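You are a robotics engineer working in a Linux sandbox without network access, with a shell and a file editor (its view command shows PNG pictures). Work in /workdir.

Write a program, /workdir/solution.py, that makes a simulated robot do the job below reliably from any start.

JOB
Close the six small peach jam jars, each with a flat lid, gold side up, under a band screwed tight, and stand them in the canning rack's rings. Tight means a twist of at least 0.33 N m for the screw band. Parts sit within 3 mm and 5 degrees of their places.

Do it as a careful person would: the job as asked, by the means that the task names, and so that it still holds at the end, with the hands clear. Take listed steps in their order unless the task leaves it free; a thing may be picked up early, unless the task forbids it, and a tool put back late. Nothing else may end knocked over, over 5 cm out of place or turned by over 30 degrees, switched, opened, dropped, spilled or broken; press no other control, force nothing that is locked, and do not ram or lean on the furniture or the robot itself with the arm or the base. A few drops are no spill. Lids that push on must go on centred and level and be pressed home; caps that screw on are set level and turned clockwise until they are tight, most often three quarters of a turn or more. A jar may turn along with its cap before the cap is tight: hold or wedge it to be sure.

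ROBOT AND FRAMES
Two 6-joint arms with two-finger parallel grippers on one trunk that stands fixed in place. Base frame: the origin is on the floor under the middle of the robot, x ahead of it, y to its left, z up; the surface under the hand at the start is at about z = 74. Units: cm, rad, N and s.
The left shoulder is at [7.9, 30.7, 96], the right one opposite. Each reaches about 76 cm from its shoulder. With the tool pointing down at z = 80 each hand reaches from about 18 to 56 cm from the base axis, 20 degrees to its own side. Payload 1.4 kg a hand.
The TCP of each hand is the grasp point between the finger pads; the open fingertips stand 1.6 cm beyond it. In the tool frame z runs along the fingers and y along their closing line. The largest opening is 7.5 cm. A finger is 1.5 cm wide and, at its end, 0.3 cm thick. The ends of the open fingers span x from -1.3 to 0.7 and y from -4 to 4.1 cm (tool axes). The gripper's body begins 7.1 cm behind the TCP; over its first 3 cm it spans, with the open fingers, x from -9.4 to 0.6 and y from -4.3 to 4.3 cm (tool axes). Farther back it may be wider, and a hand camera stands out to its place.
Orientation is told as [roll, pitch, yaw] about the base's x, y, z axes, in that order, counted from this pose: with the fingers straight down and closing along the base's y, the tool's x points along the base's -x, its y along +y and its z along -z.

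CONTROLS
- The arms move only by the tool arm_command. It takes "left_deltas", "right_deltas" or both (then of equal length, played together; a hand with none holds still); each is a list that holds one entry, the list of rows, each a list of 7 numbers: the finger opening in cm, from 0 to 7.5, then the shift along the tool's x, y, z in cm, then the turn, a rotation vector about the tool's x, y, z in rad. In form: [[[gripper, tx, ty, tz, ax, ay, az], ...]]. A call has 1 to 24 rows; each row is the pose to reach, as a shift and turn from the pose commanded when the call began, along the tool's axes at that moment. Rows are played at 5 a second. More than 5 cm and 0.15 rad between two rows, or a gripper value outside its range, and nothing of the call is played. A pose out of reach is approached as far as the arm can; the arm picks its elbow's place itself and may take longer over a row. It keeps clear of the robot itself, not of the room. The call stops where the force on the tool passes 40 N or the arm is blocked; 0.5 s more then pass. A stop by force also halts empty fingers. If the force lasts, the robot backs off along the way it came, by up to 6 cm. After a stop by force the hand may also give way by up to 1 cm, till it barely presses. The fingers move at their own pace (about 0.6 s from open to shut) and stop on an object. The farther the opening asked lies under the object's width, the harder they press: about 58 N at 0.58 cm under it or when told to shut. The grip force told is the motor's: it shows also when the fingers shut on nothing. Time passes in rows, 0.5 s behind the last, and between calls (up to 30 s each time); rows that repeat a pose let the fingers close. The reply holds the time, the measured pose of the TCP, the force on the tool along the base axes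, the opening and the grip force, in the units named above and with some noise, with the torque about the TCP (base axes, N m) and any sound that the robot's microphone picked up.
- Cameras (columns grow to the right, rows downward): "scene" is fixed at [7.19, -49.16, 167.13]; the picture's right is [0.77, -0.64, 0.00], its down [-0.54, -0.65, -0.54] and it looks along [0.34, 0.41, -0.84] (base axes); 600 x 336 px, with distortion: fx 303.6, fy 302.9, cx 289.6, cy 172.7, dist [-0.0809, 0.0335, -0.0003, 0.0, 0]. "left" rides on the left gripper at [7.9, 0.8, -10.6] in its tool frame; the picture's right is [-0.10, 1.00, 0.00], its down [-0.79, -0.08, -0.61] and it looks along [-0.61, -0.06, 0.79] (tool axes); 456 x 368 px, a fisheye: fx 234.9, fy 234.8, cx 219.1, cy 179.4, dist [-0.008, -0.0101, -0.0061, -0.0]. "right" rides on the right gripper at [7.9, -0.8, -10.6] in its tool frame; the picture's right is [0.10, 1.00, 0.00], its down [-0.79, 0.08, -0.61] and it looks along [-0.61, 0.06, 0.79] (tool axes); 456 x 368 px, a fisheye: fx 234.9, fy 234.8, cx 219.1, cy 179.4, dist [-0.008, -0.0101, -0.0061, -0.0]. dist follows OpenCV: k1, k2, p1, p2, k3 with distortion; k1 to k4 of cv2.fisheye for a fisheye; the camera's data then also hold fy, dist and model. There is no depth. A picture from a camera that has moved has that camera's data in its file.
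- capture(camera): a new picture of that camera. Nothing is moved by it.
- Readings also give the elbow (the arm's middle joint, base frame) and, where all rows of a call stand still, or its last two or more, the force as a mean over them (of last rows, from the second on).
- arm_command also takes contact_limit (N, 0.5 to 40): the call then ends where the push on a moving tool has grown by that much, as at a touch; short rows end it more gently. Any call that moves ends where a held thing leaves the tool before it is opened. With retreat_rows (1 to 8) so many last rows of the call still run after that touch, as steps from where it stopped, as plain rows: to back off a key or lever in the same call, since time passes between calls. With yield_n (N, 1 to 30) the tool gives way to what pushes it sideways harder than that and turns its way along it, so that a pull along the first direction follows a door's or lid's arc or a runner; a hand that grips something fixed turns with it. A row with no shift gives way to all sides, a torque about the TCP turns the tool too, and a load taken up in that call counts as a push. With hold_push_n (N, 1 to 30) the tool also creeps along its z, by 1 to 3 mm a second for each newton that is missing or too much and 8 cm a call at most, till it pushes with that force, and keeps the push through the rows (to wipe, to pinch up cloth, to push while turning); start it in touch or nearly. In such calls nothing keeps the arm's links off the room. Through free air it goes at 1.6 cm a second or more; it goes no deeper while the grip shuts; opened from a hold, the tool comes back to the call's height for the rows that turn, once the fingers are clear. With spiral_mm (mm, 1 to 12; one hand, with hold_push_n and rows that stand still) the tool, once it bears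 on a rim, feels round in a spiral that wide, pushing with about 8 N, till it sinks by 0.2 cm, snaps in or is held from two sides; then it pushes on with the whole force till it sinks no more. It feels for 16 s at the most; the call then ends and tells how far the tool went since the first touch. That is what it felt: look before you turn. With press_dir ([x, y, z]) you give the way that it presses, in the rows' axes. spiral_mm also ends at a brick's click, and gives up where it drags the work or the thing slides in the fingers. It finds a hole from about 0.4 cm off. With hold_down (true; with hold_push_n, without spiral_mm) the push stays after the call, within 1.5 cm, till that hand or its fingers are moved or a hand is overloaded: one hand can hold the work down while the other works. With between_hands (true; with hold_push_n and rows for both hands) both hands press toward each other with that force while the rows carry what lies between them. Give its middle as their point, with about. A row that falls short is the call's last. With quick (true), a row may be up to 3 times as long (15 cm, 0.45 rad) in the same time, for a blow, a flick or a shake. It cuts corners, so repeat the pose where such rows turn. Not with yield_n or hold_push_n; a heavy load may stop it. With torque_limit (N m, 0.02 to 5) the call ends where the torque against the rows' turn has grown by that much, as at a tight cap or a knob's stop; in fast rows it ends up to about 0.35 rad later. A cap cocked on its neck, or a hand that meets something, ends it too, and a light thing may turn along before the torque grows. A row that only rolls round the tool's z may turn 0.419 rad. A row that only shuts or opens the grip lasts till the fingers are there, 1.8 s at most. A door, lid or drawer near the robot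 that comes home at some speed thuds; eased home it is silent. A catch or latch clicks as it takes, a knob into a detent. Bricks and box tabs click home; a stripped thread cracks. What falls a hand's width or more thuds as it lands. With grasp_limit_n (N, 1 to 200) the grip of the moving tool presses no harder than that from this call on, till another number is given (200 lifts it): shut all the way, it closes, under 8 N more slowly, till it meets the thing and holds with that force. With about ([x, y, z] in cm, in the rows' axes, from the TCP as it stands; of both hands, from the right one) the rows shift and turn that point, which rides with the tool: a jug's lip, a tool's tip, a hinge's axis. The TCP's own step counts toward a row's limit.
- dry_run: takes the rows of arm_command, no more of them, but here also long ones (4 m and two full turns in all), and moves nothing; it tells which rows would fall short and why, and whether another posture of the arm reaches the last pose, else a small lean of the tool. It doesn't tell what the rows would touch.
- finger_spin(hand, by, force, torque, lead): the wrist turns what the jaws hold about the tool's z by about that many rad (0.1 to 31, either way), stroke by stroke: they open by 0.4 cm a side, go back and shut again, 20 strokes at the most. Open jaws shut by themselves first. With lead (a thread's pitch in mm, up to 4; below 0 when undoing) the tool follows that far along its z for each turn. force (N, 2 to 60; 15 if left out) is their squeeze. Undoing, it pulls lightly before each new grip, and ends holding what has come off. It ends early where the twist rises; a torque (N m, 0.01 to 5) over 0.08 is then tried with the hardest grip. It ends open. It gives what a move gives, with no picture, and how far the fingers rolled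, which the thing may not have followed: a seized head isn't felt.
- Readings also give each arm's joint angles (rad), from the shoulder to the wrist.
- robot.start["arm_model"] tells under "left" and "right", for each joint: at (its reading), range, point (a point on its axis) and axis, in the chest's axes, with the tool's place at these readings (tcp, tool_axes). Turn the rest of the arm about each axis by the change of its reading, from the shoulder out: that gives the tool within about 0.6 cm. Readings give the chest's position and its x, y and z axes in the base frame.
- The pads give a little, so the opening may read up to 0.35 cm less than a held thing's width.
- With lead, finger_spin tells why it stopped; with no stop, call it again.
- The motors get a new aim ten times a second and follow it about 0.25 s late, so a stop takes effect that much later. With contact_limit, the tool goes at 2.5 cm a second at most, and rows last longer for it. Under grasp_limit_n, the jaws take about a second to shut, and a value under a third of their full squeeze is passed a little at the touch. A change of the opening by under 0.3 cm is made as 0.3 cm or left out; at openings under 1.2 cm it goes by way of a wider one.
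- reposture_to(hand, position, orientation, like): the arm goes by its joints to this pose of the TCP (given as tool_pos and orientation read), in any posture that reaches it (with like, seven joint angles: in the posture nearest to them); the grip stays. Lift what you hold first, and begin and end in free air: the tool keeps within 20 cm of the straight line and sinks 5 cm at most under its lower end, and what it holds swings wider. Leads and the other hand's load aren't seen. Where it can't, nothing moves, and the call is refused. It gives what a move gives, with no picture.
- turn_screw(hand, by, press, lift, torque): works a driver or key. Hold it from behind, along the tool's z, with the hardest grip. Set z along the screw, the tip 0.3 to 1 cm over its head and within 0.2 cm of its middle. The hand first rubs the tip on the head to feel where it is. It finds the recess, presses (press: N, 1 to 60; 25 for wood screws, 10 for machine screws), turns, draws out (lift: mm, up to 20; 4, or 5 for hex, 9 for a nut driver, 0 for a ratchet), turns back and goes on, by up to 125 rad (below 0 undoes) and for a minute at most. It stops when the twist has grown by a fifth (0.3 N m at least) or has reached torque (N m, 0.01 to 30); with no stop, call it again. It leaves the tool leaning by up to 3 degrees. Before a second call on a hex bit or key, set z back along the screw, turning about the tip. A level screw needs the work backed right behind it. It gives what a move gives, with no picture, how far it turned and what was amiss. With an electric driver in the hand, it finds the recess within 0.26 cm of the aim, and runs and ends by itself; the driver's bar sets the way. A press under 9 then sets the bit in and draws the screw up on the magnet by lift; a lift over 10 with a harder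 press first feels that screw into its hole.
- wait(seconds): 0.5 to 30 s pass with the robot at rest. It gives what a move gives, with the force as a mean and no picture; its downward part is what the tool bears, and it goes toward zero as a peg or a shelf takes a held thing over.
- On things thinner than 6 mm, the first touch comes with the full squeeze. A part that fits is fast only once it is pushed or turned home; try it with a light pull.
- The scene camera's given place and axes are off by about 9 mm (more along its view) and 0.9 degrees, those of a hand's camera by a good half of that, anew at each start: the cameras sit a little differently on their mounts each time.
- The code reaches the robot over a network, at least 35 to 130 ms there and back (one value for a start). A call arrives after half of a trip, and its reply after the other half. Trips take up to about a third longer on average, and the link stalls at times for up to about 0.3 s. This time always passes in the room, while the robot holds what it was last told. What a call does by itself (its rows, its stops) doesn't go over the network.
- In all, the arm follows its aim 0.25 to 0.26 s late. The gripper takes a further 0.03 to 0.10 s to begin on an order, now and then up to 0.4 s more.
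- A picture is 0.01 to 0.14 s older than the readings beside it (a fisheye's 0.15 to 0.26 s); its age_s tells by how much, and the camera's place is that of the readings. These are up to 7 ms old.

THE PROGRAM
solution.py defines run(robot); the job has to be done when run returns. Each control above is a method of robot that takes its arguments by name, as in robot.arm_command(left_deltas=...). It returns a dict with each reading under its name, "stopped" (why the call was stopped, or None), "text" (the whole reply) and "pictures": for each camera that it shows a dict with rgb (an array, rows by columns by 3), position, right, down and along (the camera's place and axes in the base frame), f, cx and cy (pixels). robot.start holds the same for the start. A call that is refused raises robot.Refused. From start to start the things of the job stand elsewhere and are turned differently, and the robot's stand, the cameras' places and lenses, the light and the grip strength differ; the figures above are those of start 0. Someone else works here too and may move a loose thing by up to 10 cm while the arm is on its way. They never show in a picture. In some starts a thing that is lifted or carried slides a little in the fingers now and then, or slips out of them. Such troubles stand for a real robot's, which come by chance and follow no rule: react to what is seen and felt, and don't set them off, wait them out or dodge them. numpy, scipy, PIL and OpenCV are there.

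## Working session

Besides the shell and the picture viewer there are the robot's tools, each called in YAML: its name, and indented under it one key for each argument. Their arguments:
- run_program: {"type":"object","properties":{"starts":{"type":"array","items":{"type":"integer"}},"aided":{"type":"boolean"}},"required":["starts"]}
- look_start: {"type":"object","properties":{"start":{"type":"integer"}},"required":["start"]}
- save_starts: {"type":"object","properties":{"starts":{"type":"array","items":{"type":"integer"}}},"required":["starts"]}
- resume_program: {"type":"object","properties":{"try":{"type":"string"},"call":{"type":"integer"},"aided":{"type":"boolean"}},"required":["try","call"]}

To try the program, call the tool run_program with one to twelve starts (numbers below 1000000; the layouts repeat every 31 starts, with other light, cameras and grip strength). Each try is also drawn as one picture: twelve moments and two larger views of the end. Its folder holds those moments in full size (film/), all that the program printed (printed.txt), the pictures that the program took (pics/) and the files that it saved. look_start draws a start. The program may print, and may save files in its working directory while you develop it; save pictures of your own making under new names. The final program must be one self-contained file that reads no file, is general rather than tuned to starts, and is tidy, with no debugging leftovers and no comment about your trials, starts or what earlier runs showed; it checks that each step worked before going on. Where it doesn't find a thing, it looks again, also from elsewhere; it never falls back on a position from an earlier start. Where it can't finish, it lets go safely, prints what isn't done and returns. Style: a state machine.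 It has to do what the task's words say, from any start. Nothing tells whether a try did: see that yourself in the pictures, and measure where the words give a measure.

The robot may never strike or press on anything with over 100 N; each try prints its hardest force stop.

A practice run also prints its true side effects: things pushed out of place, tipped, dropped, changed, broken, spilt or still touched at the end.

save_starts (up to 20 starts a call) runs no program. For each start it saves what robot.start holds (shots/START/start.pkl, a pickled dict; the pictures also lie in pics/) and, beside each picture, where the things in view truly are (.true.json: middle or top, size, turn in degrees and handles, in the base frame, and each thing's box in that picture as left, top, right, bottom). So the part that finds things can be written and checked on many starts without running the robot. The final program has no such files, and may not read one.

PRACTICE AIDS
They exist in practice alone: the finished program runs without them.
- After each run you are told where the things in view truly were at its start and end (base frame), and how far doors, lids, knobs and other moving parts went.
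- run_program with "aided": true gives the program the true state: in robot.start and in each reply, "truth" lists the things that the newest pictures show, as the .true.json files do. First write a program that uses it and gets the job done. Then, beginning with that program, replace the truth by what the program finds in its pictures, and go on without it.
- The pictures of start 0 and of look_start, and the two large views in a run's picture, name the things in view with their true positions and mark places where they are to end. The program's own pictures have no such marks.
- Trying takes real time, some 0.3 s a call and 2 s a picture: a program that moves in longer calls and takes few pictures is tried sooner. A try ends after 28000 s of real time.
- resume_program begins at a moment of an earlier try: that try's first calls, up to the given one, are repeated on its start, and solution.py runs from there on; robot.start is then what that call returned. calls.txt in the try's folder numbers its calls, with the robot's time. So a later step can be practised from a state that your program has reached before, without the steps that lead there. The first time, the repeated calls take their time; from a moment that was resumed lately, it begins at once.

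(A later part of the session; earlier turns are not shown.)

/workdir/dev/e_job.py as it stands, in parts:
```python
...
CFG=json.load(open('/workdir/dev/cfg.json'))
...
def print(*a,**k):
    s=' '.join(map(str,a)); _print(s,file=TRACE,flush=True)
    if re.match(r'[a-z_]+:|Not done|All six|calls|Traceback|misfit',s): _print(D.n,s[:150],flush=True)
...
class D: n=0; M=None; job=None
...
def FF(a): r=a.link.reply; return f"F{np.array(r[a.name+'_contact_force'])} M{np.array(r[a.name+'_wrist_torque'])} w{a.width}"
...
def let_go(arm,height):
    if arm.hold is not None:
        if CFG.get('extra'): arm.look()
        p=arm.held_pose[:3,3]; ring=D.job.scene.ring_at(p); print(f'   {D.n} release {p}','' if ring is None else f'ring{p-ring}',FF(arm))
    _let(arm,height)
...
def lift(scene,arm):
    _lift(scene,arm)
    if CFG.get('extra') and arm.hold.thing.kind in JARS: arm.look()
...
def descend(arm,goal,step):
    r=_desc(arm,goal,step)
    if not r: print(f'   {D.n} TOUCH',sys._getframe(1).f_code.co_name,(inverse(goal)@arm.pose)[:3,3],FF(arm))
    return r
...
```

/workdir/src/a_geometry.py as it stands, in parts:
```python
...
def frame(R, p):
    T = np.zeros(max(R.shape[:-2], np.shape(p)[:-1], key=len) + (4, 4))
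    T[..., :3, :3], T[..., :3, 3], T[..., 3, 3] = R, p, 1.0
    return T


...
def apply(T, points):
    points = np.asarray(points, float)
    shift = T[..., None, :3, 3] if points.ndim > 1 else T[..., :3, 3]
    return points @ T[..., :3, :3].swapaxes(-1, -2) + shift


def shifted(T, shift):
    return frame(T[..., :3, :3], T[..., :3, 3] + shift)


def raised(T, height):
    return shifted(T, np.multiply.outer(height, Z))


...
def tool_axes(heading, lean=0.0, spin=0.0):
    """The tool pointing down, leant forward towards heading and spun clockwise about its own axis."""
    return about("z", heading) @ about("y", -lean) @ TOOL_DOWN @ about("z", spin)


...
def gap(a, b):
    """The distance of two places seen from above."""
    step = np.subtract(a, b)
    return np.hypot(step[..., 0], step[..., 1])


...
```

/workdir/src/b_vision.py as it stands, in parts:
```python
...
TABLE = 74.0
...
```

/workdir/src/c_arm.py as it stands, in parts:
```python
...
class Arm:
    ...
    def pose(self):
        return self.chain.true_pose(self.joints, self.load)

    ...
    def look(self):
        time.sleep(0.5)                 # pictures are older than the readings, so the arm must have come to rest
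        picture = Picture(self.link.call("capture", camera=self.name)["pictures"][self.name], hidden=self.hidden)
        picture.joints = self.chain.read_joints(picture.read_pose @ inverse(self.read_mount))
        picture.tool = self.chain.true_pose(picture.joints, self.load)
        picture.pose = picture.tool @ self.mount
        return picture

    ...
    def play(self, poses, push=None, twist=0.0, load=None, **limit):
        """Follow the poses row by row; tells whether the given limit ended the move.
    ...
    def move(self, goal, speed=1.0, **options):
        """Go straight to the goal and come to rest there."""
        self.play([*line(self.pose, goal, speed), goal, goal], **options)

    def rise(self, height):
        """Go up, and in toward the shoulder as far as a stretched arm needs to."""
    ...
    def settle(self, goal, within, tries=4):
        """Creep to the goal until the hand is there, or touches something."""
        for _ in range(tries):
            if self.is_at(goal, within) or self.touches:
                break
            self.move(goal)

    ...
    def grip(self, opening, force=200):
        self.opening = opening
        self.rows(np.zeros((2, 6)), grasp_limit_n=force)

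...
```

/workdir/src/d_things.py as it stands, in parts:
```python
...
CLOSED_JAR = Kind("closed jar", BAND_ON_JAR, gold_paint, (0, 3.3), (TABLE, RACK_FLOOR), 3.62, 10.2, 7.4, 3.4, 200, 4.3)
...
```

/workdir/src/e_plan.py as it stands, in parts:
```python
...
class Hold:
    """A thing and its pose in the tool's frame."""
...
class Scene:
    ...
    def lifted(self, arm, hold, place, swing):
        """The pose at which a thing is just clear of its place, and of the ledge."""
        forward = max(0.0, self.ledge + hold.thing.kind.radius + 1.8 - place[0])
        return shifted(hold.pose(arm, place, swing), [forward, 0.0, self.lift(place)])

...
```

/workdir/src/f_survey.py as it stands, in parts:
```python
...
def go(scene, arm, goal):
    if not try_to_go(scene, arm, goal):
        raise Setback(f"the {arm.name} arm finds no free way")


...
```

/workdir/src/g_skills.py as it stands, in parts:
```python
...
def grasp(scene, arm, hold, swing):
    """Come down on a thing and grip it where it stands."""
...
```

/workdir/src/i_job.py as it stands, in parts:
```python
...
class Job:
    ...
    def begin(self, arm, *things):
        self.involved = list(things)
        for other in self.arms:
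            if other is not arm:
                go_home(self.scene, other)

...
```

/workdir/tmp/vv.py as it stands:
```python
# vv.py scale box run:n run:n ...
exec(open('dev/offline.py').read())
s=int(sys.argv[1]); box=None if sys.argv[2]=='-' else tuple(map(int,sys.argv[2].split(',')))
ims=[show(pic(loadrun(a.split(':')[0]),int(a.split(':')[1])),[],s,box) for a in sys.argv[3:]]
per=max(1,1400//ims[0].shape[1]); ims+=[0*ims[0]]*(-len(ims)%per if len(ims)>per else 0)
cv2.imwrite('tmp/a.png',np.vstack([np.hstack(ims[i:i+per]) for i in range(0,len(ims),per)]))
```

```bash
cd /workdir && sed -n 1,200p src/b_vision.py
```

```text
# ---------------------------------------------------------------- the things' shapes

TABLE = 74.0
RACK_FLOOR, PLATE = TABLE + 0.55, TABLE + 0.72      # where the jars stand, and where the rack's holes appear
HOLE_PITCH, HOLE_COUNT = 2.0, np.array([14, 9])


class Shape:
    """A round thing as circles (radius, height over its foot): those of its outline and of its bore."""

    def __init__(self, outline, bore=(), on_jar=False):
        self.outline = [circle(*c) for c in outline]
        self.bore = [circle(*c) for c in bore]
        self.on_jar = on_jar            # the outline's lower side merges with the jam, whose flanks count instead
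        radius, bottom = outline[0]
        top = max(z for r, z in outline if r == radius)
        self.wall = (FLANK_RADIUS, FLANK_LEVELS) if on_jar else (radius, np.arange(bottom + 0.15, top, 0.15))


JAR_HEIGHT, JAM_LEVEL, BAND_HEIGHT = 9.8, 9.1, 1.55
LID_SEAT = 9.65         # heights over a jar's foot: of its lid's foot,
THREAD_START = 9.3      # of a band's foot where its thread begins to take,
THREAD_END = 8.6        # and where it is home
THREAD_PITCH = 0.62
FLANK_RADIUS, FLANK_LEVELS = 2.92, np.arange(2.5, 7.3, 0.4)
JAR = Shape([(2.87, JAM_LEVEL)], on_jar=True)     # the glass hardly shows; the jam's top does
LID_ON_JAR = Shape([(3.35, 9.97), (3.34, 10.14)], on_jar=True)
LID = Shape([(3.35, 0.35), (3.34, 0.52)])
BAND_OUTLINE = np.array([(3.62, 0.1), (3.62, 1.3), (3.48, BAND_HEIGHT)])
BAND = Shape(BAND_OUTLINE, [(2.85, BAND_HEIGHT), (3.55, 0.0)])
BAND_ON_JAR, LOOSE_ON_JAR = (Shape(BAND_OUTLINE + [0, level]) for level in (8.67, 9.15))


# ---------------------------------------------------------------- pictures

class Picture:
    """A hand camera's picture, with the camera's true pose in the base frame."""

    def __init__(self, shot, pose=None, hidden=None):
        self.rgb = shot["rgb"]
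        self.focal = np.array([shot["f"], shot["fy"]])
        self.centre = np.array([shot["cx"], shot["cy"]])
        self.dist = np.array(shot["dist"])
        U, _, V = np.linalg.svd(np.array([shot["right"], shot["down"], shot["along"]], float).T)
        self.read_pose = frame(U @ V, shot["position"])
        self.pose = self.read_pose if pose is None else pose
        rows, columns = np.indices(self.rgb.shape[:2])
        self.clear = np.hypot(columns - self.centre[0], rows - self.centre[1]) < 232
        if hidden is not None:
            self.clear &= ~hidden
        self.balance()

    def balance(self):
        """Colours relative to the table's, with their brightness, strength and redness."""
        image = cv2.GaussianBlur(self.rgb.astype(np.float32), (0, 0), 0.5) + 4
        pixels = image[self.clear][::7]
        pixels = pixels[pixels.sum(1) > np.percentile(pixels.sum(1), 45)]
        tint = pixels[:, 2] / pixels[:, 0]
        white = np.median(pixels[tint >= np.percentile(tint, 45)], axis=0)
        self.balanced = (image / white).astype(np.float32)
        red, green, blue = np.moveaxis(self.balanced, 2, 0)
        self.bright = (red + green + blue) / 3
        self.colour = (red - blue) / (red + blue + 0.05)
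        self.redness = (red - green) / (np.maximum(red - blue, 0) + 0.08)

    def bend(self, angle):
        return np.polyval([*self.dist[::-1], 1.0], angle * angle)

    def image_of(self, local):
        radius = np.hypot(local[..., 0], local[..., 1]) + 1e-9
        angle = np.minimum(np.arctan2(radius, local[..., 2]), 1.4)
        return local[..., :2] * (angle * self.bend(angle) / radius)[..., None] * self.focal + self.centre

    def project(self, points):
        return self.image_of(apply(inverse(self.pose), points))

    def on_plane(self, pixels, z):
        """Where the pixels' rays meet the level z; NaN for rays that look too flat."""
        flat = (np.asarray(pixels, float) - self.centre) / self.focal
        radius = np.linalg.norm(flat, axis=-1, keepdims=True) + 1e-9
        angle = radius
        for _ in range(8):
            angle = radius / self.bend(angle)
        rays = np.concatenate([flat / radius * np.sin(angle), np.cos(angle)], axis=-1) @ self.pose[:3, :3].T
        drop = np.where(rays[..., 2:] < -0.25, rays[..., 2:], np.nan)
        return self.pose[:3, 3] + rays * (z - self.pose[2, 3]) / drop

    def sample(self, image, pixels, border=0.0):
        grid = np.asarray(pixels, np.float32)
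        grid = grid.reshape(len(grid), -1, 2)
        values = cv2.remap(image.astype(np.float32), grid, None, cv2.INTER_LINEAR, borderValue=border)
        return values.reshape(np.shape(pixels)[:-1] + image.shape[2:])

    def sees(self, pixels):
        return self.sample(self.clear, pixels) > 0.99


def contour(picture, shape, pose):
    """The points of a thing that make its contour, with the directions that lead off it in the picture."""
    points, normals = [], []
    for circles, side in ((shape.outline, 1), (shape.bore, -1)):
        if not circles:
            continue
        drawn = [picture.project(apply(pose, c)) for c in circles]
        hull = cv2.convexHull(np.vstack(drawn).astype(np.float32))
        for own, pixels in zip(circles, drawn):
            along = np.roll(pixels, -1, axis=0) - np.roll(pixels, 1, axis=0)
            normal = along[:, ::-1] * [1, -1] / (np.linalg.norm(along, axis=1)[:, None] + 1e-9)
            normal *= side * np.sign(np.sum(normal * (pixels - pixels.mean(0))))
            if side > 0:
                keep = [cv2.pointPolygonTest(hull, tuple(p), True) < 0.05 for p in pixels.tolist()]
            else:
                others = [d.astype(np.float32) for d in drawn if d is not pixels]
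                keep = [all(cv2.pointPolygonTest(d, tuple(p), False) > 0 for d in others) for p in pixels.tolist()]
            if shape.on_jar:
                up = picture.project(apply(pose, own + [0, 0, 0.1])) - pixels
                keep = keep & (np.sum(normal * up, axis=1) > -0.1 * np.linalg.norm(up, axis=1))
            points.append(own[keep])
            normals.append(normal[keep])
    (x, y, z), (radius, levels) = apply(inverse(pose), picture.pose[:3, 3]), shape.wall
    if len(levels) and np.hypot(x, y) > max(z - JAR_HEIGHT if shape.on_jar else 0.5 * (z - levels[-1]), 2 * radius):
        for side in (-1, 1):
            angle = np.arctan2(y, x) + side * np.arccos(radius / np.hypot(x, y))
            out = np.array([np.cos(angle), np.sin(angle), 0.0])
            flank = radius * out + np.outer(levels, [0, 0, 1])
            normal = picture.project(apply(pose, flank + 0.1 * out)) - picture.project(apply(pose, flank))
            points.append(flank)
            normals.append(normal / np.linalg.norm(normal, axis=1)[:, None])
    return np.vstack(points), np.vstack(normals)


def find_edges(picture, pixels, normals, reach):
    """Along each normal, in half pixels: how much each place looks like the thing's edge, its exact offset,
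    and whether the contour is in view there.

    The edge is the last step before an even background, which a highlight on the rim does not mislead."""
    steps = np.arange(-reach - 4, reach + 5.51, 0.5)
    lines = pixels[:, None] + steps[:, None] * normals[:, None]
    seen, colour, rgb = picture.sees(lines), picture.sample(picture.colour, lines), picture.sample(picture.balanced, lines)
    change = np.linalg.norm(rgb[:, 3:-1] - rgb[:, 1:-3] + 0.5 * (rgb[:, 4:] - rgb[:, :-4]), axis=-1)
    here = np.arange(8, len(steps) - 11)
    before, step, after = (change[:, here - 2 + k] for k in (-1, 0, 1))
    beyond = np.max([change[:, here - 2 + k] for k in (4, 5, 6, 7)], axis=0)
    inside, outside = np.maximum(colour[:, here - 3], colour[:, here - 8]), colour[:, here + 4]
    marks = ramp(step / (beyond + 0.06), 0.55, 1.3) * (0.3 + 0.7 * ramp(inside - outside, 0.0, 0.15)) * (inside > 0.08)
    marks *= (step > 0.07) & (step >= before) & (step >= after) & seen[:, here - 4] & seen[:, here + 4]
    fine = np.clip(0.5 * (after - before) / np.maximum(2 * step - before - after, 1e-6), -1, 1)
    return marks, steps[here] + 0.5 * fine, seen[:, here[len(here) // 2]]


def best_shift(marks, J, reach, height):
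    """The shift that lays the most of the contour on edges; J tells how it moves each point along its normal."""
    sizes, axes = np.linalg.eigh(2 * J[:, :2].T @ J[:, :2] / len(J))
    grid = np.mgrid[-reach:reach + 0.1:0.5, -reach:reach + 0.1:0.5].reshape(2, -1).T
    flat = np.c_[grid / np.sqrt(sizes) @ axes.T, np.zeros(len(grid))]
    nearer = np.r_[-np.linalg.lstsq(J[:, :2], J[:, 2], rcond=None)[0], 1.0]
    marks = cv2.GaussianBlur(np.pad(marks, ((0, 0), (4, 4))), (9, 1), 1.3)
    options = []
    for rise in np.linspace(-2, 2, 9) if height > 0.1 else [0.0]:
        shifts = flat + rise * height * nearer
        index = np.clip(np.round(2 * (shifts @ J.T + reach)).astype(int) + 4, 0, marks.shape[1] - 1)
        scores = marks[np.arange(len(J)), index].sum(axis=1) * (1 - 0.1 * np.sum(grid ** 2, axis=1) / reach ** 2 - 0.02 * rise ** 2)
        options.append((scores.max(), *shifts[np.argmax(scores)]))
    return max(options)[1:]


class Fit:
    """A thing's pose from its contour, with the shares of the contour that are in view and that agree."""

    def __init__(self, pose, seen, support):
        self.pose, self.seen, self.support = pose, seen, support
        self.place = pose[:3, 3]
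        self.tilt = float(np.arccos(np.clip(pose[2, 2], -1, 1)))


def fit_shape(picture, shape, start, reach=6.0, height=0.1, tilt=1e-4):
    """Fit a shape's contour to the picture; height and tilt tell how far these may be from the start's."""
    state = np.zeros(5)

    def placed(x):
        return frame(rot([x[3], x[4], 0]) @ start[:3, :3], start[:3, 3] + x[:3])

    for span, freedom in ((reach, None), (3.0, 0.3), (2.0, 1.0), (2.0, 1.0)):
        points, normals = contour(picture, shape, placed(state))
        pixels = picture.project(apply(placed(state), points))
        marks, offsets, seen = find_edges(picture, pixels, normals, span)
        distinct = marks.any(axis=1)
        if distinct.sum() < 10:
            return Fit(placed(state), seen.mean(), 0.0)
        J = np.stack([np.sum((picture.project(apply(placed(state + d), points)) - pixels) * normals, axis=1) / 1e-3
                      for d in 1e-3 * np.eye(5)], axis=1)
        if freedom is None:
            state[:3] = best_shift(marks, J[:, :3], span, height)
            continue
        offsets = offsets[np.arange(len(J)), np.argmax(marks * np.exp(-0.5 * (offsets / span) ** 2), axis=1)]
        prior = 1 / np.array([5.0, 5.0, height, tilt * freedom, tilt * freedom])
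        step = np.zeros(5)
        for width in (span / 2, 0.7, 0.5, 0.5):
            weight = distinct / (1 + ((offsets - J @ step) / width) ** 2) ** 2
            normal = J.T @ (J * weight[:, None]) + np.diag(prior ** 2)
```

```bash
cd /workdir && cat > dev/s_slip.py <<'E'
def script(J):
    sc=J.scene; m=J.move; a=m.arm; jar=J.jar; V=CFG.get('v',{})
    CLOSED_JAR.squeeze=V.get('squeeze',200)
    hold=Hold(jar,V.get('lean',m.hold.lean))
    def truth():
        a.look(); L=[t for t in a.link.reply['truth'] if 'jam jar' in t['name']]
        t=min(L,key=lambda t:gap(apply(D.M,t['centre']),jar.place)); print('x:',apply(D.M,t['centre']),t['tilt'],'tcp',a.pose[:3,3],FF(a))
    J.begin(a,jar); grasp(sc,a,hold,m.pick); truth()
    try:
        lift(sc,a); truth(); go(sc,a,sc.lifted(a,hold,m.place,m.drop)); truth()
    except Setback as e:
        print('x:',e); truth(); truth()
E
echo '{"resume":["029_start12",398],"state":"decide","script":"s_slip.py","v":{"squeeze":18}}' > dev/cfg.json
```

```text
(no output)
```

resume_program:
  try: "029_start12"
  call: 398
  aided: true

```text
start 12: the program ran to its end; ended at 742 s after 15 calls; force stops 0; side effects: jj band2 is still touched; picture: runs/034_start12/film.png
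truly, at the start (base frame, cm): canning rack middle [48.3, -0.9, 75.6], turned -89.0 degrees; small peach jam jar middle [66.5, 47.6, 78.9], turned -141.0 degrees; flat jam lid middle [48.8, -26.5, 76.0], turned -171.0 degrees; small peach jam jar middle [28.1, 20.6, 78.9], turned -124.0 degrees; flat jam lid middle [50.4, -36.3, 76.0], turned -171.0 degrees; small peach jam jar middle [63.5, 2.7, 78.9], turned -105.0 degrees; flat jam lid middle [52.0, -46.2, 76.0], turned -171.0 degrees; small peach jam jar middle [54.6, 42.7, 78.9], turned -172.0 degrees; flat jam lid middle [58.7, -24.9, 76.0], turned -171.0 degrees; small peach jam jar middle [41.9, 31.2, 78.9], turned -93.0 degrees; flat jam lid middle [60.3, -34.7, 76.0], turned -171.0 degrees; small peach jam jar middle [42.0, 42.1, 78.9], turned 74.0 degrees; flat jam lid middle [61.9, -44.6, 76.0], turned -171.0 degrees; screw band middle [29.9, -14.7, 74.8], turned 69.0 degrees; screw band middle [29.7, 31.4, 74.8], turned -107.0 degrees; screw band middle [34.6, -32.4, 74.8], turned -157.0 degrees
truly, at the end (base frame, cm): canning rack middle [48.3, -0.8, 75.6], turned -89.0 degrees; small peach jam jar middle [66.5, 47.6, 78.9], turned -141.0 degrees; flat jam lid middle [53.0, 9.1, 84.3], turned 163.0 degrees; small peach jam jar middle [52.9, 9.0, 79.4], turned 127.0 degrees; flat jam lid middle [53.2, -0.9, 88.6], turned 110.0 degrees; small peach jam jar middle [53.3, -0.8, 83.7], turned 151.0 degrees; flat jam lid middle [52.0, -46.2, 76.0], turned -171.0 degrees; small peach jam jar middle [54.6, 42.7, 78.9], turned -172.0 degrees; flat jam lid middle [58.7, -24.9, 76.0], turned -171.0 degrees; small peach jam jar middle [41.9, 31.2, 78.9], turned -93.0 degrees; flat jam lid middle [60.3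, -34.7, 76.0], turned -171.0 degrees; small peach jam jar middle [42.0, 42.1, 78.9], turned 74.0 degrees; flat jam lid middle [61.9, -44.6, 76.0], turned -171.0 degrees; screw band middle [52.9, 9.0, 83.9], turned 137.0 degrees; screw band middle [29.7, 31.4, 74.8], turned -107.0 degrees; screw band middle [53.2, -0.8, 88.2], turned -135.0 degrees
409 x: [ 27.57 -10.13  78.9 ] 0 tcp [ 27.2  -10.63  83.08] F[ 0.9 -1.2  0.2] M[0.04 0.07 0.  ] w7.28
411 x: [ 27.57 -10.13  81.3 ] 1 tcp [ 27.12 -10.65  85.45] F[ 0.8 -0.3 -5. ] M[-0.05  0.   -0.01] w7.28
413 x: [53.18 -0.5  83.7 ] 1 tcp [52.54 -0.93 87.88] F[-0.6 -1.1 -4. ] M[-0.02  0.02  0.01] w7.28
413 calls 413 setbacks 0 cpu 1
```

```bash
cd /workdir && cat > dev/s_erect.py <<'E'
def script(J):
    sc=J.scene; a=J.right; jar=J.jar; V=CFG.get('v',{})
    def truth(say=True):
        a.look(); T=a.link.reply['truth']
        t=min([t for t in T if 'jam jar' in t['name']],key=lambda t:gap(apply(D.M,t['centre']),jar.place))
        l=min([t for t in T if 'lid' in t['name']],key=lambda l:np.linalg.norm(np.subtract(l['centre'],t['centre'])))
        c,l=apply(D.M,t['centre']),apply(D.M,l['centre'])
        if say: print('x:',c,t['tilt'],'lid',l,'tcp',a.pose[:3,3],FF(a))
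        return c,(l-c)/np.linalg.norm(l-c)
    let_go(a,4.0); c,u=truth()
    psi=np.arctan2(u[1],u[0]); u=np.array([np.cos(psi),np.sin(psi),0]); h=V.get('h',9.4)
    edge=(c-4.9*u)*[1,1,0]+TABLE*Z
    def pivot(t): return edge+np.outer(h*np.cos(t)-3.35*np.sin(t),u)+np.outer(h*np.sin(t)+3.35*np.cos(t),Z)
    def tool(t,lean): 
        R=tool_axes(psi+0*t,lean+0*t); return frame(R,pivot(t)-R@np.array([-0.3,0,V.get('z',0.6)]))
    t0=np.array([0.03]); g=tool(t0,0.0)[0]
    a.move(raised(a.pose,88-a.pose[2,3])); a.move(raised(g,6.5)); a.settle(raised(g,6.5),[0.3,0.1,0.3]); truth()
    print('x: down',a.descend(g,1.2)); a.settle(g,[0.2,0.15,0.15]); truth()
    a.grip(0.0,V.get('squeeze',8)); truth()
    for lo,hi in zip(np.linspace(0.03,np.pi/2,7),np.linspace(0.03,np.pi/2,7)[1:]):
        t=np.linspace(lo,hi,5)[1:]; a.play([*tool(t,0.0),*tool(t[-1:],0.0)],load=2.2*np.cos(hi)); truth()
    let_go(a,4.0); truth()
E
echo '{"resume":["029_start12",407],"state":"decide","script":"s_erect.py","v":{"squeeze":8}}' > dev/cfg.json; grep -n "def tool_axes" -A8 src/a_geometry.py
```

```text
67:def tool_axes(heading, lean=0.0, spin=0.0):
68-    """The tool pointing down, leant forward towards heading and spun clockwise about its own axis."""
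69-    return about("z", heading) @ about("y", -lean) @ TOOL_DOWN @ about("z", spin)
70-
71-
72-def between(A, B, share):
73-    turn = np.multiply.outer(share, rotvec(B[:3, :3] @ A[:3, :3].T))
74-    return frame(Rotation.from_rotvec(turn).as_matrix() @ A[:3, :3], A[:3, 3] + np.multiply.outer(share, (B - A)[:3, 3]))
75-
```

resume_program:
  try: "029_start12"
  call: 407
  aided: true

```text
start 12: the program ran to its end; ended at 2368 s after 901 calls; force stops 0; side effects: none; picture: runs/035_start12/film.png
truly, at the start (base frame, cm): canning rack middle [48.3, -0.9, 75.6], turned -89.0 degrees; small peach jam jar middle [66.5, 47.6, 78.9], turned -141.0 degrees; flat jam lid middle [48.8, -26.5, 76.0], turned -171.0 degrees; small peach jam jar middle [28.1, 20.6, 78.9], turned -124.0 degrees; flat jam lid middle [50.4, -36.3, 76.0], turned -171.0 degrees; small peach jam jar middle [63.5, 2.7, 78.9], turned -105.0 degrees; flat jam lid middle [52.0, -46.2, 76.0], turned -171.0 degrees; small peach jam jar middle [54.6, 42.7, 78.9], turned -172.0 degrees; flat jam lid middle [58.7, -24.9, 76.0], turned -171.0 degrees; small peach jam jar middle [41.9, 31.2, 78.9], turned -93.0 degrees; flat jam lid middle [60.3, -34.7, 76.0], turned -171.0 degrees; small peach jam jar middle [42.0, 42.1, 78.9], turned 74.0 degrees; flat jam lid middle [61.9, -44.6, 76.0], turned -171.0 degrees; screw band middle [29.9, -14.7, 74.8], turned 69.0 degrees; screw band middle [29.7, 31.4, 74.8], turned -107.0 degrees; screw band middle [34.6, -32.4, 74.8], turned -157.0 degrees
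truly, at the end (base frame, cm): canning rack middle [48.3, -0.8, 75.6], turned -89.0 degrees; small peach jam jar middle [43.7, -10.7, 79.4], turned 34.0 degrees; flat jam lid middle [53.0, 9.1, 84.3], turned 163.0 degrees; small peach jam jar middle [52.9, 9.0, 79.4], turned 127.0 degrees; flat jam lid middle [53.2, -0.8, 84.3], turned 143.0 degrees; small peach jam jar middle [53.1, -0.8, 79.4], turned -177.0 degrees; flat jam lid middle [53.1, -10.4, 84.3], turned 126.0 degrees; small peach jam jar middle [43.4, -1.1, 79.4], turned 2.0 degrees; flat jam lid middle [43.2, 8.7, 84.3], turned 154.0 degrees; small peach jam jar middle [53.1, -10.5, 79.4], turned 77.0 degrees; flat jam lid middle [43.5, -1.1, 84.3], turned 127.0 degrees; small peach jam jar middle [43.2, 8.7, 79.4], turned -80.0 degrees; flat jam lid middle [43.7, -10.7, 84.3], turned 125.0 degrees; screw band middle [52.9, 9.0, 83.9], turned 137.0 degrees; screw band middle [43.4, -1.1, 83.9], turned 179.0 degrees; screw band middle [53.1, -0.8, 83.9], turned -103.0 degrees
410 x: [ 27.37 -10.13  78.9 ] 0 lid [ 27.37 -10.23  83.8 ] tcp [28.4  -9.61 90.73] F[ 0.   0.5 -1.4] M[-0.03  0.   -0.02] w7.5
414 x: [ 27.37 -10.13  78.9 ] 0 lid [ 27.37 -10.23  83.8 ] tcp [ 27.44 -14.35  84.7 ] F[-1.  -0.4  0.8] M[0.01 0.   0.01] w7.5
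420 x: down True
421 x: [ 27.37 -10.13  78.9 ] 0 lid [ 27.37 -10.23  83.8 ] tcp [ 27.41 -14.23  78.31] F[0.4 0.4 0.2] M[-0.06  0.01  0.  ] w7.5
423 x: [ 27.27 -10.13  78.9 ] 0 lid [ 27.27 -10.13  83.8 ] tcp [ 27.28 -14.42  78.14] F[-0.3 -0.4  0.5] M[-0.02 -0.03 -0.01] w0.0
425 x: [27.37 -9.63 79.2 ] 6 lid [27.46 -9.13 84.  ] tcp [ 27.39 -13.5   79.92] F[ 0.1 -1.7 -1. ] M[-0.01 -0.04  0.01] w0.0
427 x: [27.26 -9.53 79.2 ] 6 lid [27.26 -9.03 84.  ] tcp [ 27.39 -13.36  80.38] F[-0.2 -2.1 -0.6] M[ 0.02 -0.03 -0.03] w0.0
427 once: a pose is out of the right arm's reach
1308 All six jars are closed tight and stand in the rack.
1308 calls 1308 setbacks 2 cpu 22
```

```bash
cd /workdir && python3 - <<'E'
s=open('dev/s_erect.py').read()
s=s.replace("    let_go(a,4.0); c,u=truth()\n","""    if 'topple' in V:
        p=V['topple']; u=np.array([np.cos(p),np.sin(p),0]); T=frame(tool_axes(p,0.0),jar.place-6*u+9.8*Z)
        go(sc,a,raised(T,6)); a.grip(0.0); a.move(T); a.move(shifted(T,9.5*u),1.0); a.rise(4.0)
    let_go(a,2.0); c,u=truth(); print('x: at',D.n)
    if abs(u[2])>0.5: return None
""")
open('dev/s_erect.py','w').write(s)
E
echo '{"resume":["029_start12",398],"state":"decide","script":"s_erect.py","max_setbacks":0,"v":{"squeeze":8,"topple":0.8}}' > dev/cfg.json
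```

```text
(no output)
```

resume_program:
  try: "029_start12"
  call: 398
  aided: true

```text
start 12: the program ran to its end; ended at 771 s after 36 calls; force stops 0; side effects: none; picture: runs/036_start12/film.png
truly, at the start (base frame, cm): canning rack middle [48.3, -0.9, 75.6], turned -89.0 degrees; small peach jam jar middle [66.5, 47.6, 78.9], turned -141.0 degrees; flat jam lid middle [48.8, -26.5, 76.0], turned -171.0 degrees; small peach jam jar middle [28.1, 20.6, 78.9], turned -124.0 degrees; flat jam lid middle [50.4, -36.3, 76.0], turned -171.0 degrees; small peach jam jar middle [63.5, 2.7, 78.9], turned -105.0 degrees; flat jam lid middle [52.0, -46.2, 76.0], turned -171.0 degrees; small peach jam jar middle [54.6, 42.7, 78.9], turned -172.0 degrees; flat jam lid middle [58.7, -24.9, 76.0], turned -171.0 degrees; small peach jam jar middle [41.9, 31.2, 78.9], turned -93.0 degrees; flat jam lid middle [60.3, -34.7, 76.0], turned -171.0 degrees; small peach jam jar middle [42.0, 42.1, 78.9], turned 74.0 degrees; flat jam lid middle [61.9, -44.6, 76.0], turned -171.0 degrees; screw band middle [29.9, -14.7, 74.8], turned 69.0 degrees; screw band middle [29.7, 31.4, 74.8], turned -107.0 degrees; screw band middle [34.6, -32.4, 74.8], turned -157.0 degrees
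truly, at the end (base frame, cm): canning rack middle [48.3, -0.8, 75.6], turned -89.0 degrees; small peach jam jar middle [66.5, 47.6, 78.9], turned -141.0 degrees; flat jam lid middle [53.0, 9.1, 84.3], turned 163.0 degrees; small peach jam jar middle [52.9, 9.0, 79.4], turned 127.0 degrees; flat jam lid middle [27.1, -10.3, 83.8], turned 126.0 degrees; small peach jam jar middle [27.1, -10.3, 78.9], turned 166.0 degrees; flat jam lid middle [52.0, -46.2, 76.0], turned -171.0 degrees; small peach jam jar middle [54.6, 42.7, 78.9], turned -172.0 degrees; flat jam lid middle [58.7, -24.9, 76.0], turned -171.0 degrees; small peach jam jar middle [41.9, 31.2, 78.9], turned -93.0 degrees; flat jam lid middle [60.3, -34.7, 76.0], turned -171.0 degrees; small peach jam jar middle [42.0, 42.1, 78.9], turned 74.0 degrees; flat jam lid middle [61.9, -44.6, 76.0], turned -171.0 degrees; screw band middle [52.9, 9.0, 83.9], turned 137.0 degrees; screw band middle [29.7, 31.4, 74.8], turned -107.0 degrees; screw band middle [27.1, -10.3, 83.4], turned -119.0 degrees
406 x: [33.13 -5.88 77.4 ] 86 lid [37.21 -3.04 77.7 ] tcp [30.18 -7.92 89.28] F[-0.3 -0.2  0.1] M[-0.02 -0.01 -0.01] w7.5
406 x: at 406
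410 x: [33.13 -5.88 77.4 ] 86 lid [37.21 -3.04 77.7 ] tcp [36.5  -3.6  84.59] F[-0.8  0.3 -0.6] M[ 0.01 -0.02  0.02] w7.5
416 x: down True
417 x: [33.13 -5.88 77.4 ] 86 lid [37.21 -3.04 77.7 ] tcp [36.46 -3.59 78.25] F[-0.1  0.1  0.8] M[-0.01  0.04  0.  ] w7.5
419 x: [33.13 -5.88 77.4 ] 86 lid [37.11 -3.04 77.7 ] tcp [36.47 -3.6  78.2 ] F[-0.1  0.7  1.3] M[ 0.02  0.   -0.03] w7.22
421 x: [32.34 -6.48 78.2 ] 74 lid [36.11 -3.65 79.5 ] tcp [35.49 -4.31 80.06] F[ 1.1  1.5 -2.1] M[ 0.03  0.   -0.02] w7.19
423 x: [31.44 -7.09 79.  ] 58 lid [34.92 -4.76 81.6 ] tcp [34.12 -5.23 82.17] F[ 1.2  0.4 -1.6] M[0.04 0.02 0.06] w7.16
425 x: [30.35 -7.8  79.5 ] 43 lid [33.13 -5.88 83.  ] tcp [32.3  -6.38 83.77] F[ 0.8  0.3 -1.5] M[-0.04 -0.01  0.02] w7.16
427 x: [29.26 -8.61 79.6 ] 29 lid [31.34 -7.29 83.9 ] tcp [30.4  -7.81 84.58] F[ 0.8  0.4 -0.5] M[ 0.   -0.03  0.04] w7.16
429 x: [28.07 -9.62 79.4 ] 13 lid [28.96 -9.11 84.2 ] tcp [28.02 -9.6  84.75] F[-1.   0.6  0.7] M[-0.02 -0.1   0.05] w7.16
431 x: [ 27.07 -10.23  78.9 ] 0 lid [ 27.07 -10.23  83.8 ] tcp [ 26.14 -10.71  84.12] F[1.5 1.3 2.3] M[-0.06  0.    0.01] w7.16
434 x: [ 27.07 -10.23  78.9 ] 0 lid [ 27.07 -10.23  83.8 ] tcp [ 25.95 -10.77  87.62] F[ 0.6  0.6 -0.5] M[0.01 0.02 0.01] w7.5
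434 calls 434 setbacks 0 cpu 1
```

```bash
cd /workdir
cat dev/offline.py; python3 tmp/vv.py 2 - 036_start12:410 036_start12:417
```

```text
import pickle,sys,glob,json,time
for f in sorted(glob.glob('/workdir/src/[a-y]_*.py')): exec(compile(open(f).read(),f,'exec'))
sys.path.insert(0,'/workdir/tmp'); from mont import mont
np.set_printoptions(linewidth=200,suppress=True,precision=2)
class FakeRobot:
    Refused=KeyError
    def __init__(s,start): s.start=start
    def capture(s,camera): return {'pictures':{camera:s.next}}
def old_log(s,n=99):
    log=pickle.load(open(f'/workdir/runs/004_start{s}/log.pkl','rb')); link=Link(FakeRobot(log[0][1])); arms={h:Arm(link,h) for h in ("left","right")}; out={}; racks={}
    for h,a in arms.items():
        E=[e for e in log if e[0]=='pic' and e[1]==h and e[2]=='rack']
        def look(e): link.reply.update(e[4]); link.robot.next=e[3]; return a.look()
        for e in E[:n]: p=look(e); a.note_rack(p)
        racks[h]=a.calibrate(p); out[h]=[look(e) for e in E]
    return log[0][1]['truth'],arms,out,racks
def draw(p,shape,pose,im,s):
    pts,_=contour(p,shape,pose)
    for u in p.project(apply(pose,pts)): cv2.circle(im,tuple(np.round((u+.5)*s-.5).astype(int).tolist()),1,(255,0,0),-1)

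def load(run):
    d=pickle.load(open(f'/workdir/runs/{run}/log.pkl','rb')); P=[]
    for tag,name,shot,pose,tool,hidden,width,n,truth in d['pics']:
        p=Picture(shot,pose,hidden); p.tag,p.name,p.tool,p.width,p.n,p.truth=tag,name,tool,width,n,truth; P.append(p)
    return d,P
def crop(p,point,size=70,s=4,im=None):
    u=p.project(point); im=cv2.resize(p.rgb[...,::-1],None,fx=s,fy=s,interpolation=cv2.INTER_CUBIC) if im is None else im
    return cv2.getRectSubPix(im,(2*size*s,2*size*s),((u+.5)*s).tolist())
def truth_of(s):
    c=pickle.load(open(f'/workdir/cache/{s}.pkl','rb')); rack=c['rack']; T=c['start']['truth']
    t=[t for t in T if 'rack' in t['name']][0]; yaw=np.radians(t['yaw']); a=rotvec(rack[:3,:3])[2]; yw=a+((yaw-a+np.pi/2)%np.pi-np.pi/2)
    M=rack@inverse(frame(rot([0,0,yw]),[*t['centre'][:2],PLATE]))
    return rack,M,{k:[apply(M,[*t['centre'][:2],t['foot_top_z'][0]]) for t in T if n in t['name']] for k,n in (('jar','jam jar'),('lid','lid'),('band','band'))}
def loadrun(run):
    d=pickle.load(open(f'/workdir/runs/{run}/log.pkl','rb')); d['run']=run; return d
def pic(d,n):
    "picture of call n of a Job run"
    _,name,who,pose,tool,width,truth=[p for p in d['pics'] if p[0]==n][0]
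    k=sorted((x for x in glob.glob(f"/workdir/runs/{d['run']}/pics/*_*.json") if 'true' not in x),key=lambda x:int(x.split('/')[-1].split('_')[0])); f=k[[p[0] for p in d['pics']].index(n)-len(d['pics'])]
    shot=json.load(open(f)); shot['rgb']=cv2.imread(f[:-4]+'png')[...,::-1].copy()
    p=Picture(shot,pose,d['hidden'][name]); p.tool,p.who,p.name,p.truth,p.n=tool,who,name,truth,n; return p
def show(p,items=(),s=2,box=None):
    im=cv2.resize(p.rgb[...,::-1],None,fx=s,fy=s,interpolation=cv2.INTER_CUBIC)
    for shape,pose in items: draw(p,shape,pose if np.ndim(pose)==2 else upright(np.array(pose,float)),im,s)
    return im if box is None else im[box[1]*s:box[3]*s,box[0]*s:box[2]*s]
def truepos(d,p,key,near):
    L=[apply(d['M'],[*t['centre'][:2],t['foot_top_z'][0]]) for t in p.truth if key in t['name']]; return min(L,key=lambda c:gap(c,near))
def arms_of(run):
    d=loadrun(run); c=pickle.load(open(f"/workdir/cache/{run.split('start')[1]}.pkl",'rb')); link=Link(FakeRobot(c['start'])); A={h:Arm(link,h) for h in('left','right')}
    for h,a in A.items(): a.chain.offsets,a.chain.base,a.mount,a.hidden=c[h]
    return d,c,link,A
def job_at(run,n=None):
    "the Job as it was at checkpoint n"
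    import io
    d=loadrun(run); c=pickle.load(open(f"/workdir/cache/{run.split('start')[1]}.pkl",'rb')); J=Job(FakeRobot(c['start']))
    n=max(k for k in d['chk'] if n is None or k<=n); G=globals()
    class U(pickle.Unpickler):
        def persistent_load(s,p): return KINDS[p[1]] if p[0]=='k' else J.arms[p[1]] if p[0]=='a' else G[p[1]]
    J.state,b=d['chk'][n]; J.n=n
    J.scene,J.jar,J.move,J.involved,J.surveyed,J.setbacks,A=U(io.BytesIO(b)).load(); J.planner=Planner(J.scene,*J.arms); J.calibrated=True
    for a,x in zip(J.arms,A): a.hold,a.opening,a.load,a.aim,a.chain.offsets,a.chain.base,a.mount=x; a.hidden=d['hidden'][a.name]
    def goto(k):
        e=[e for e in d['log'] if e[0]<=k]
        if e: J.left.link.reply.update(e[-1][3])
    J.goto=goto; goto(n); J.d=d
    return J
```

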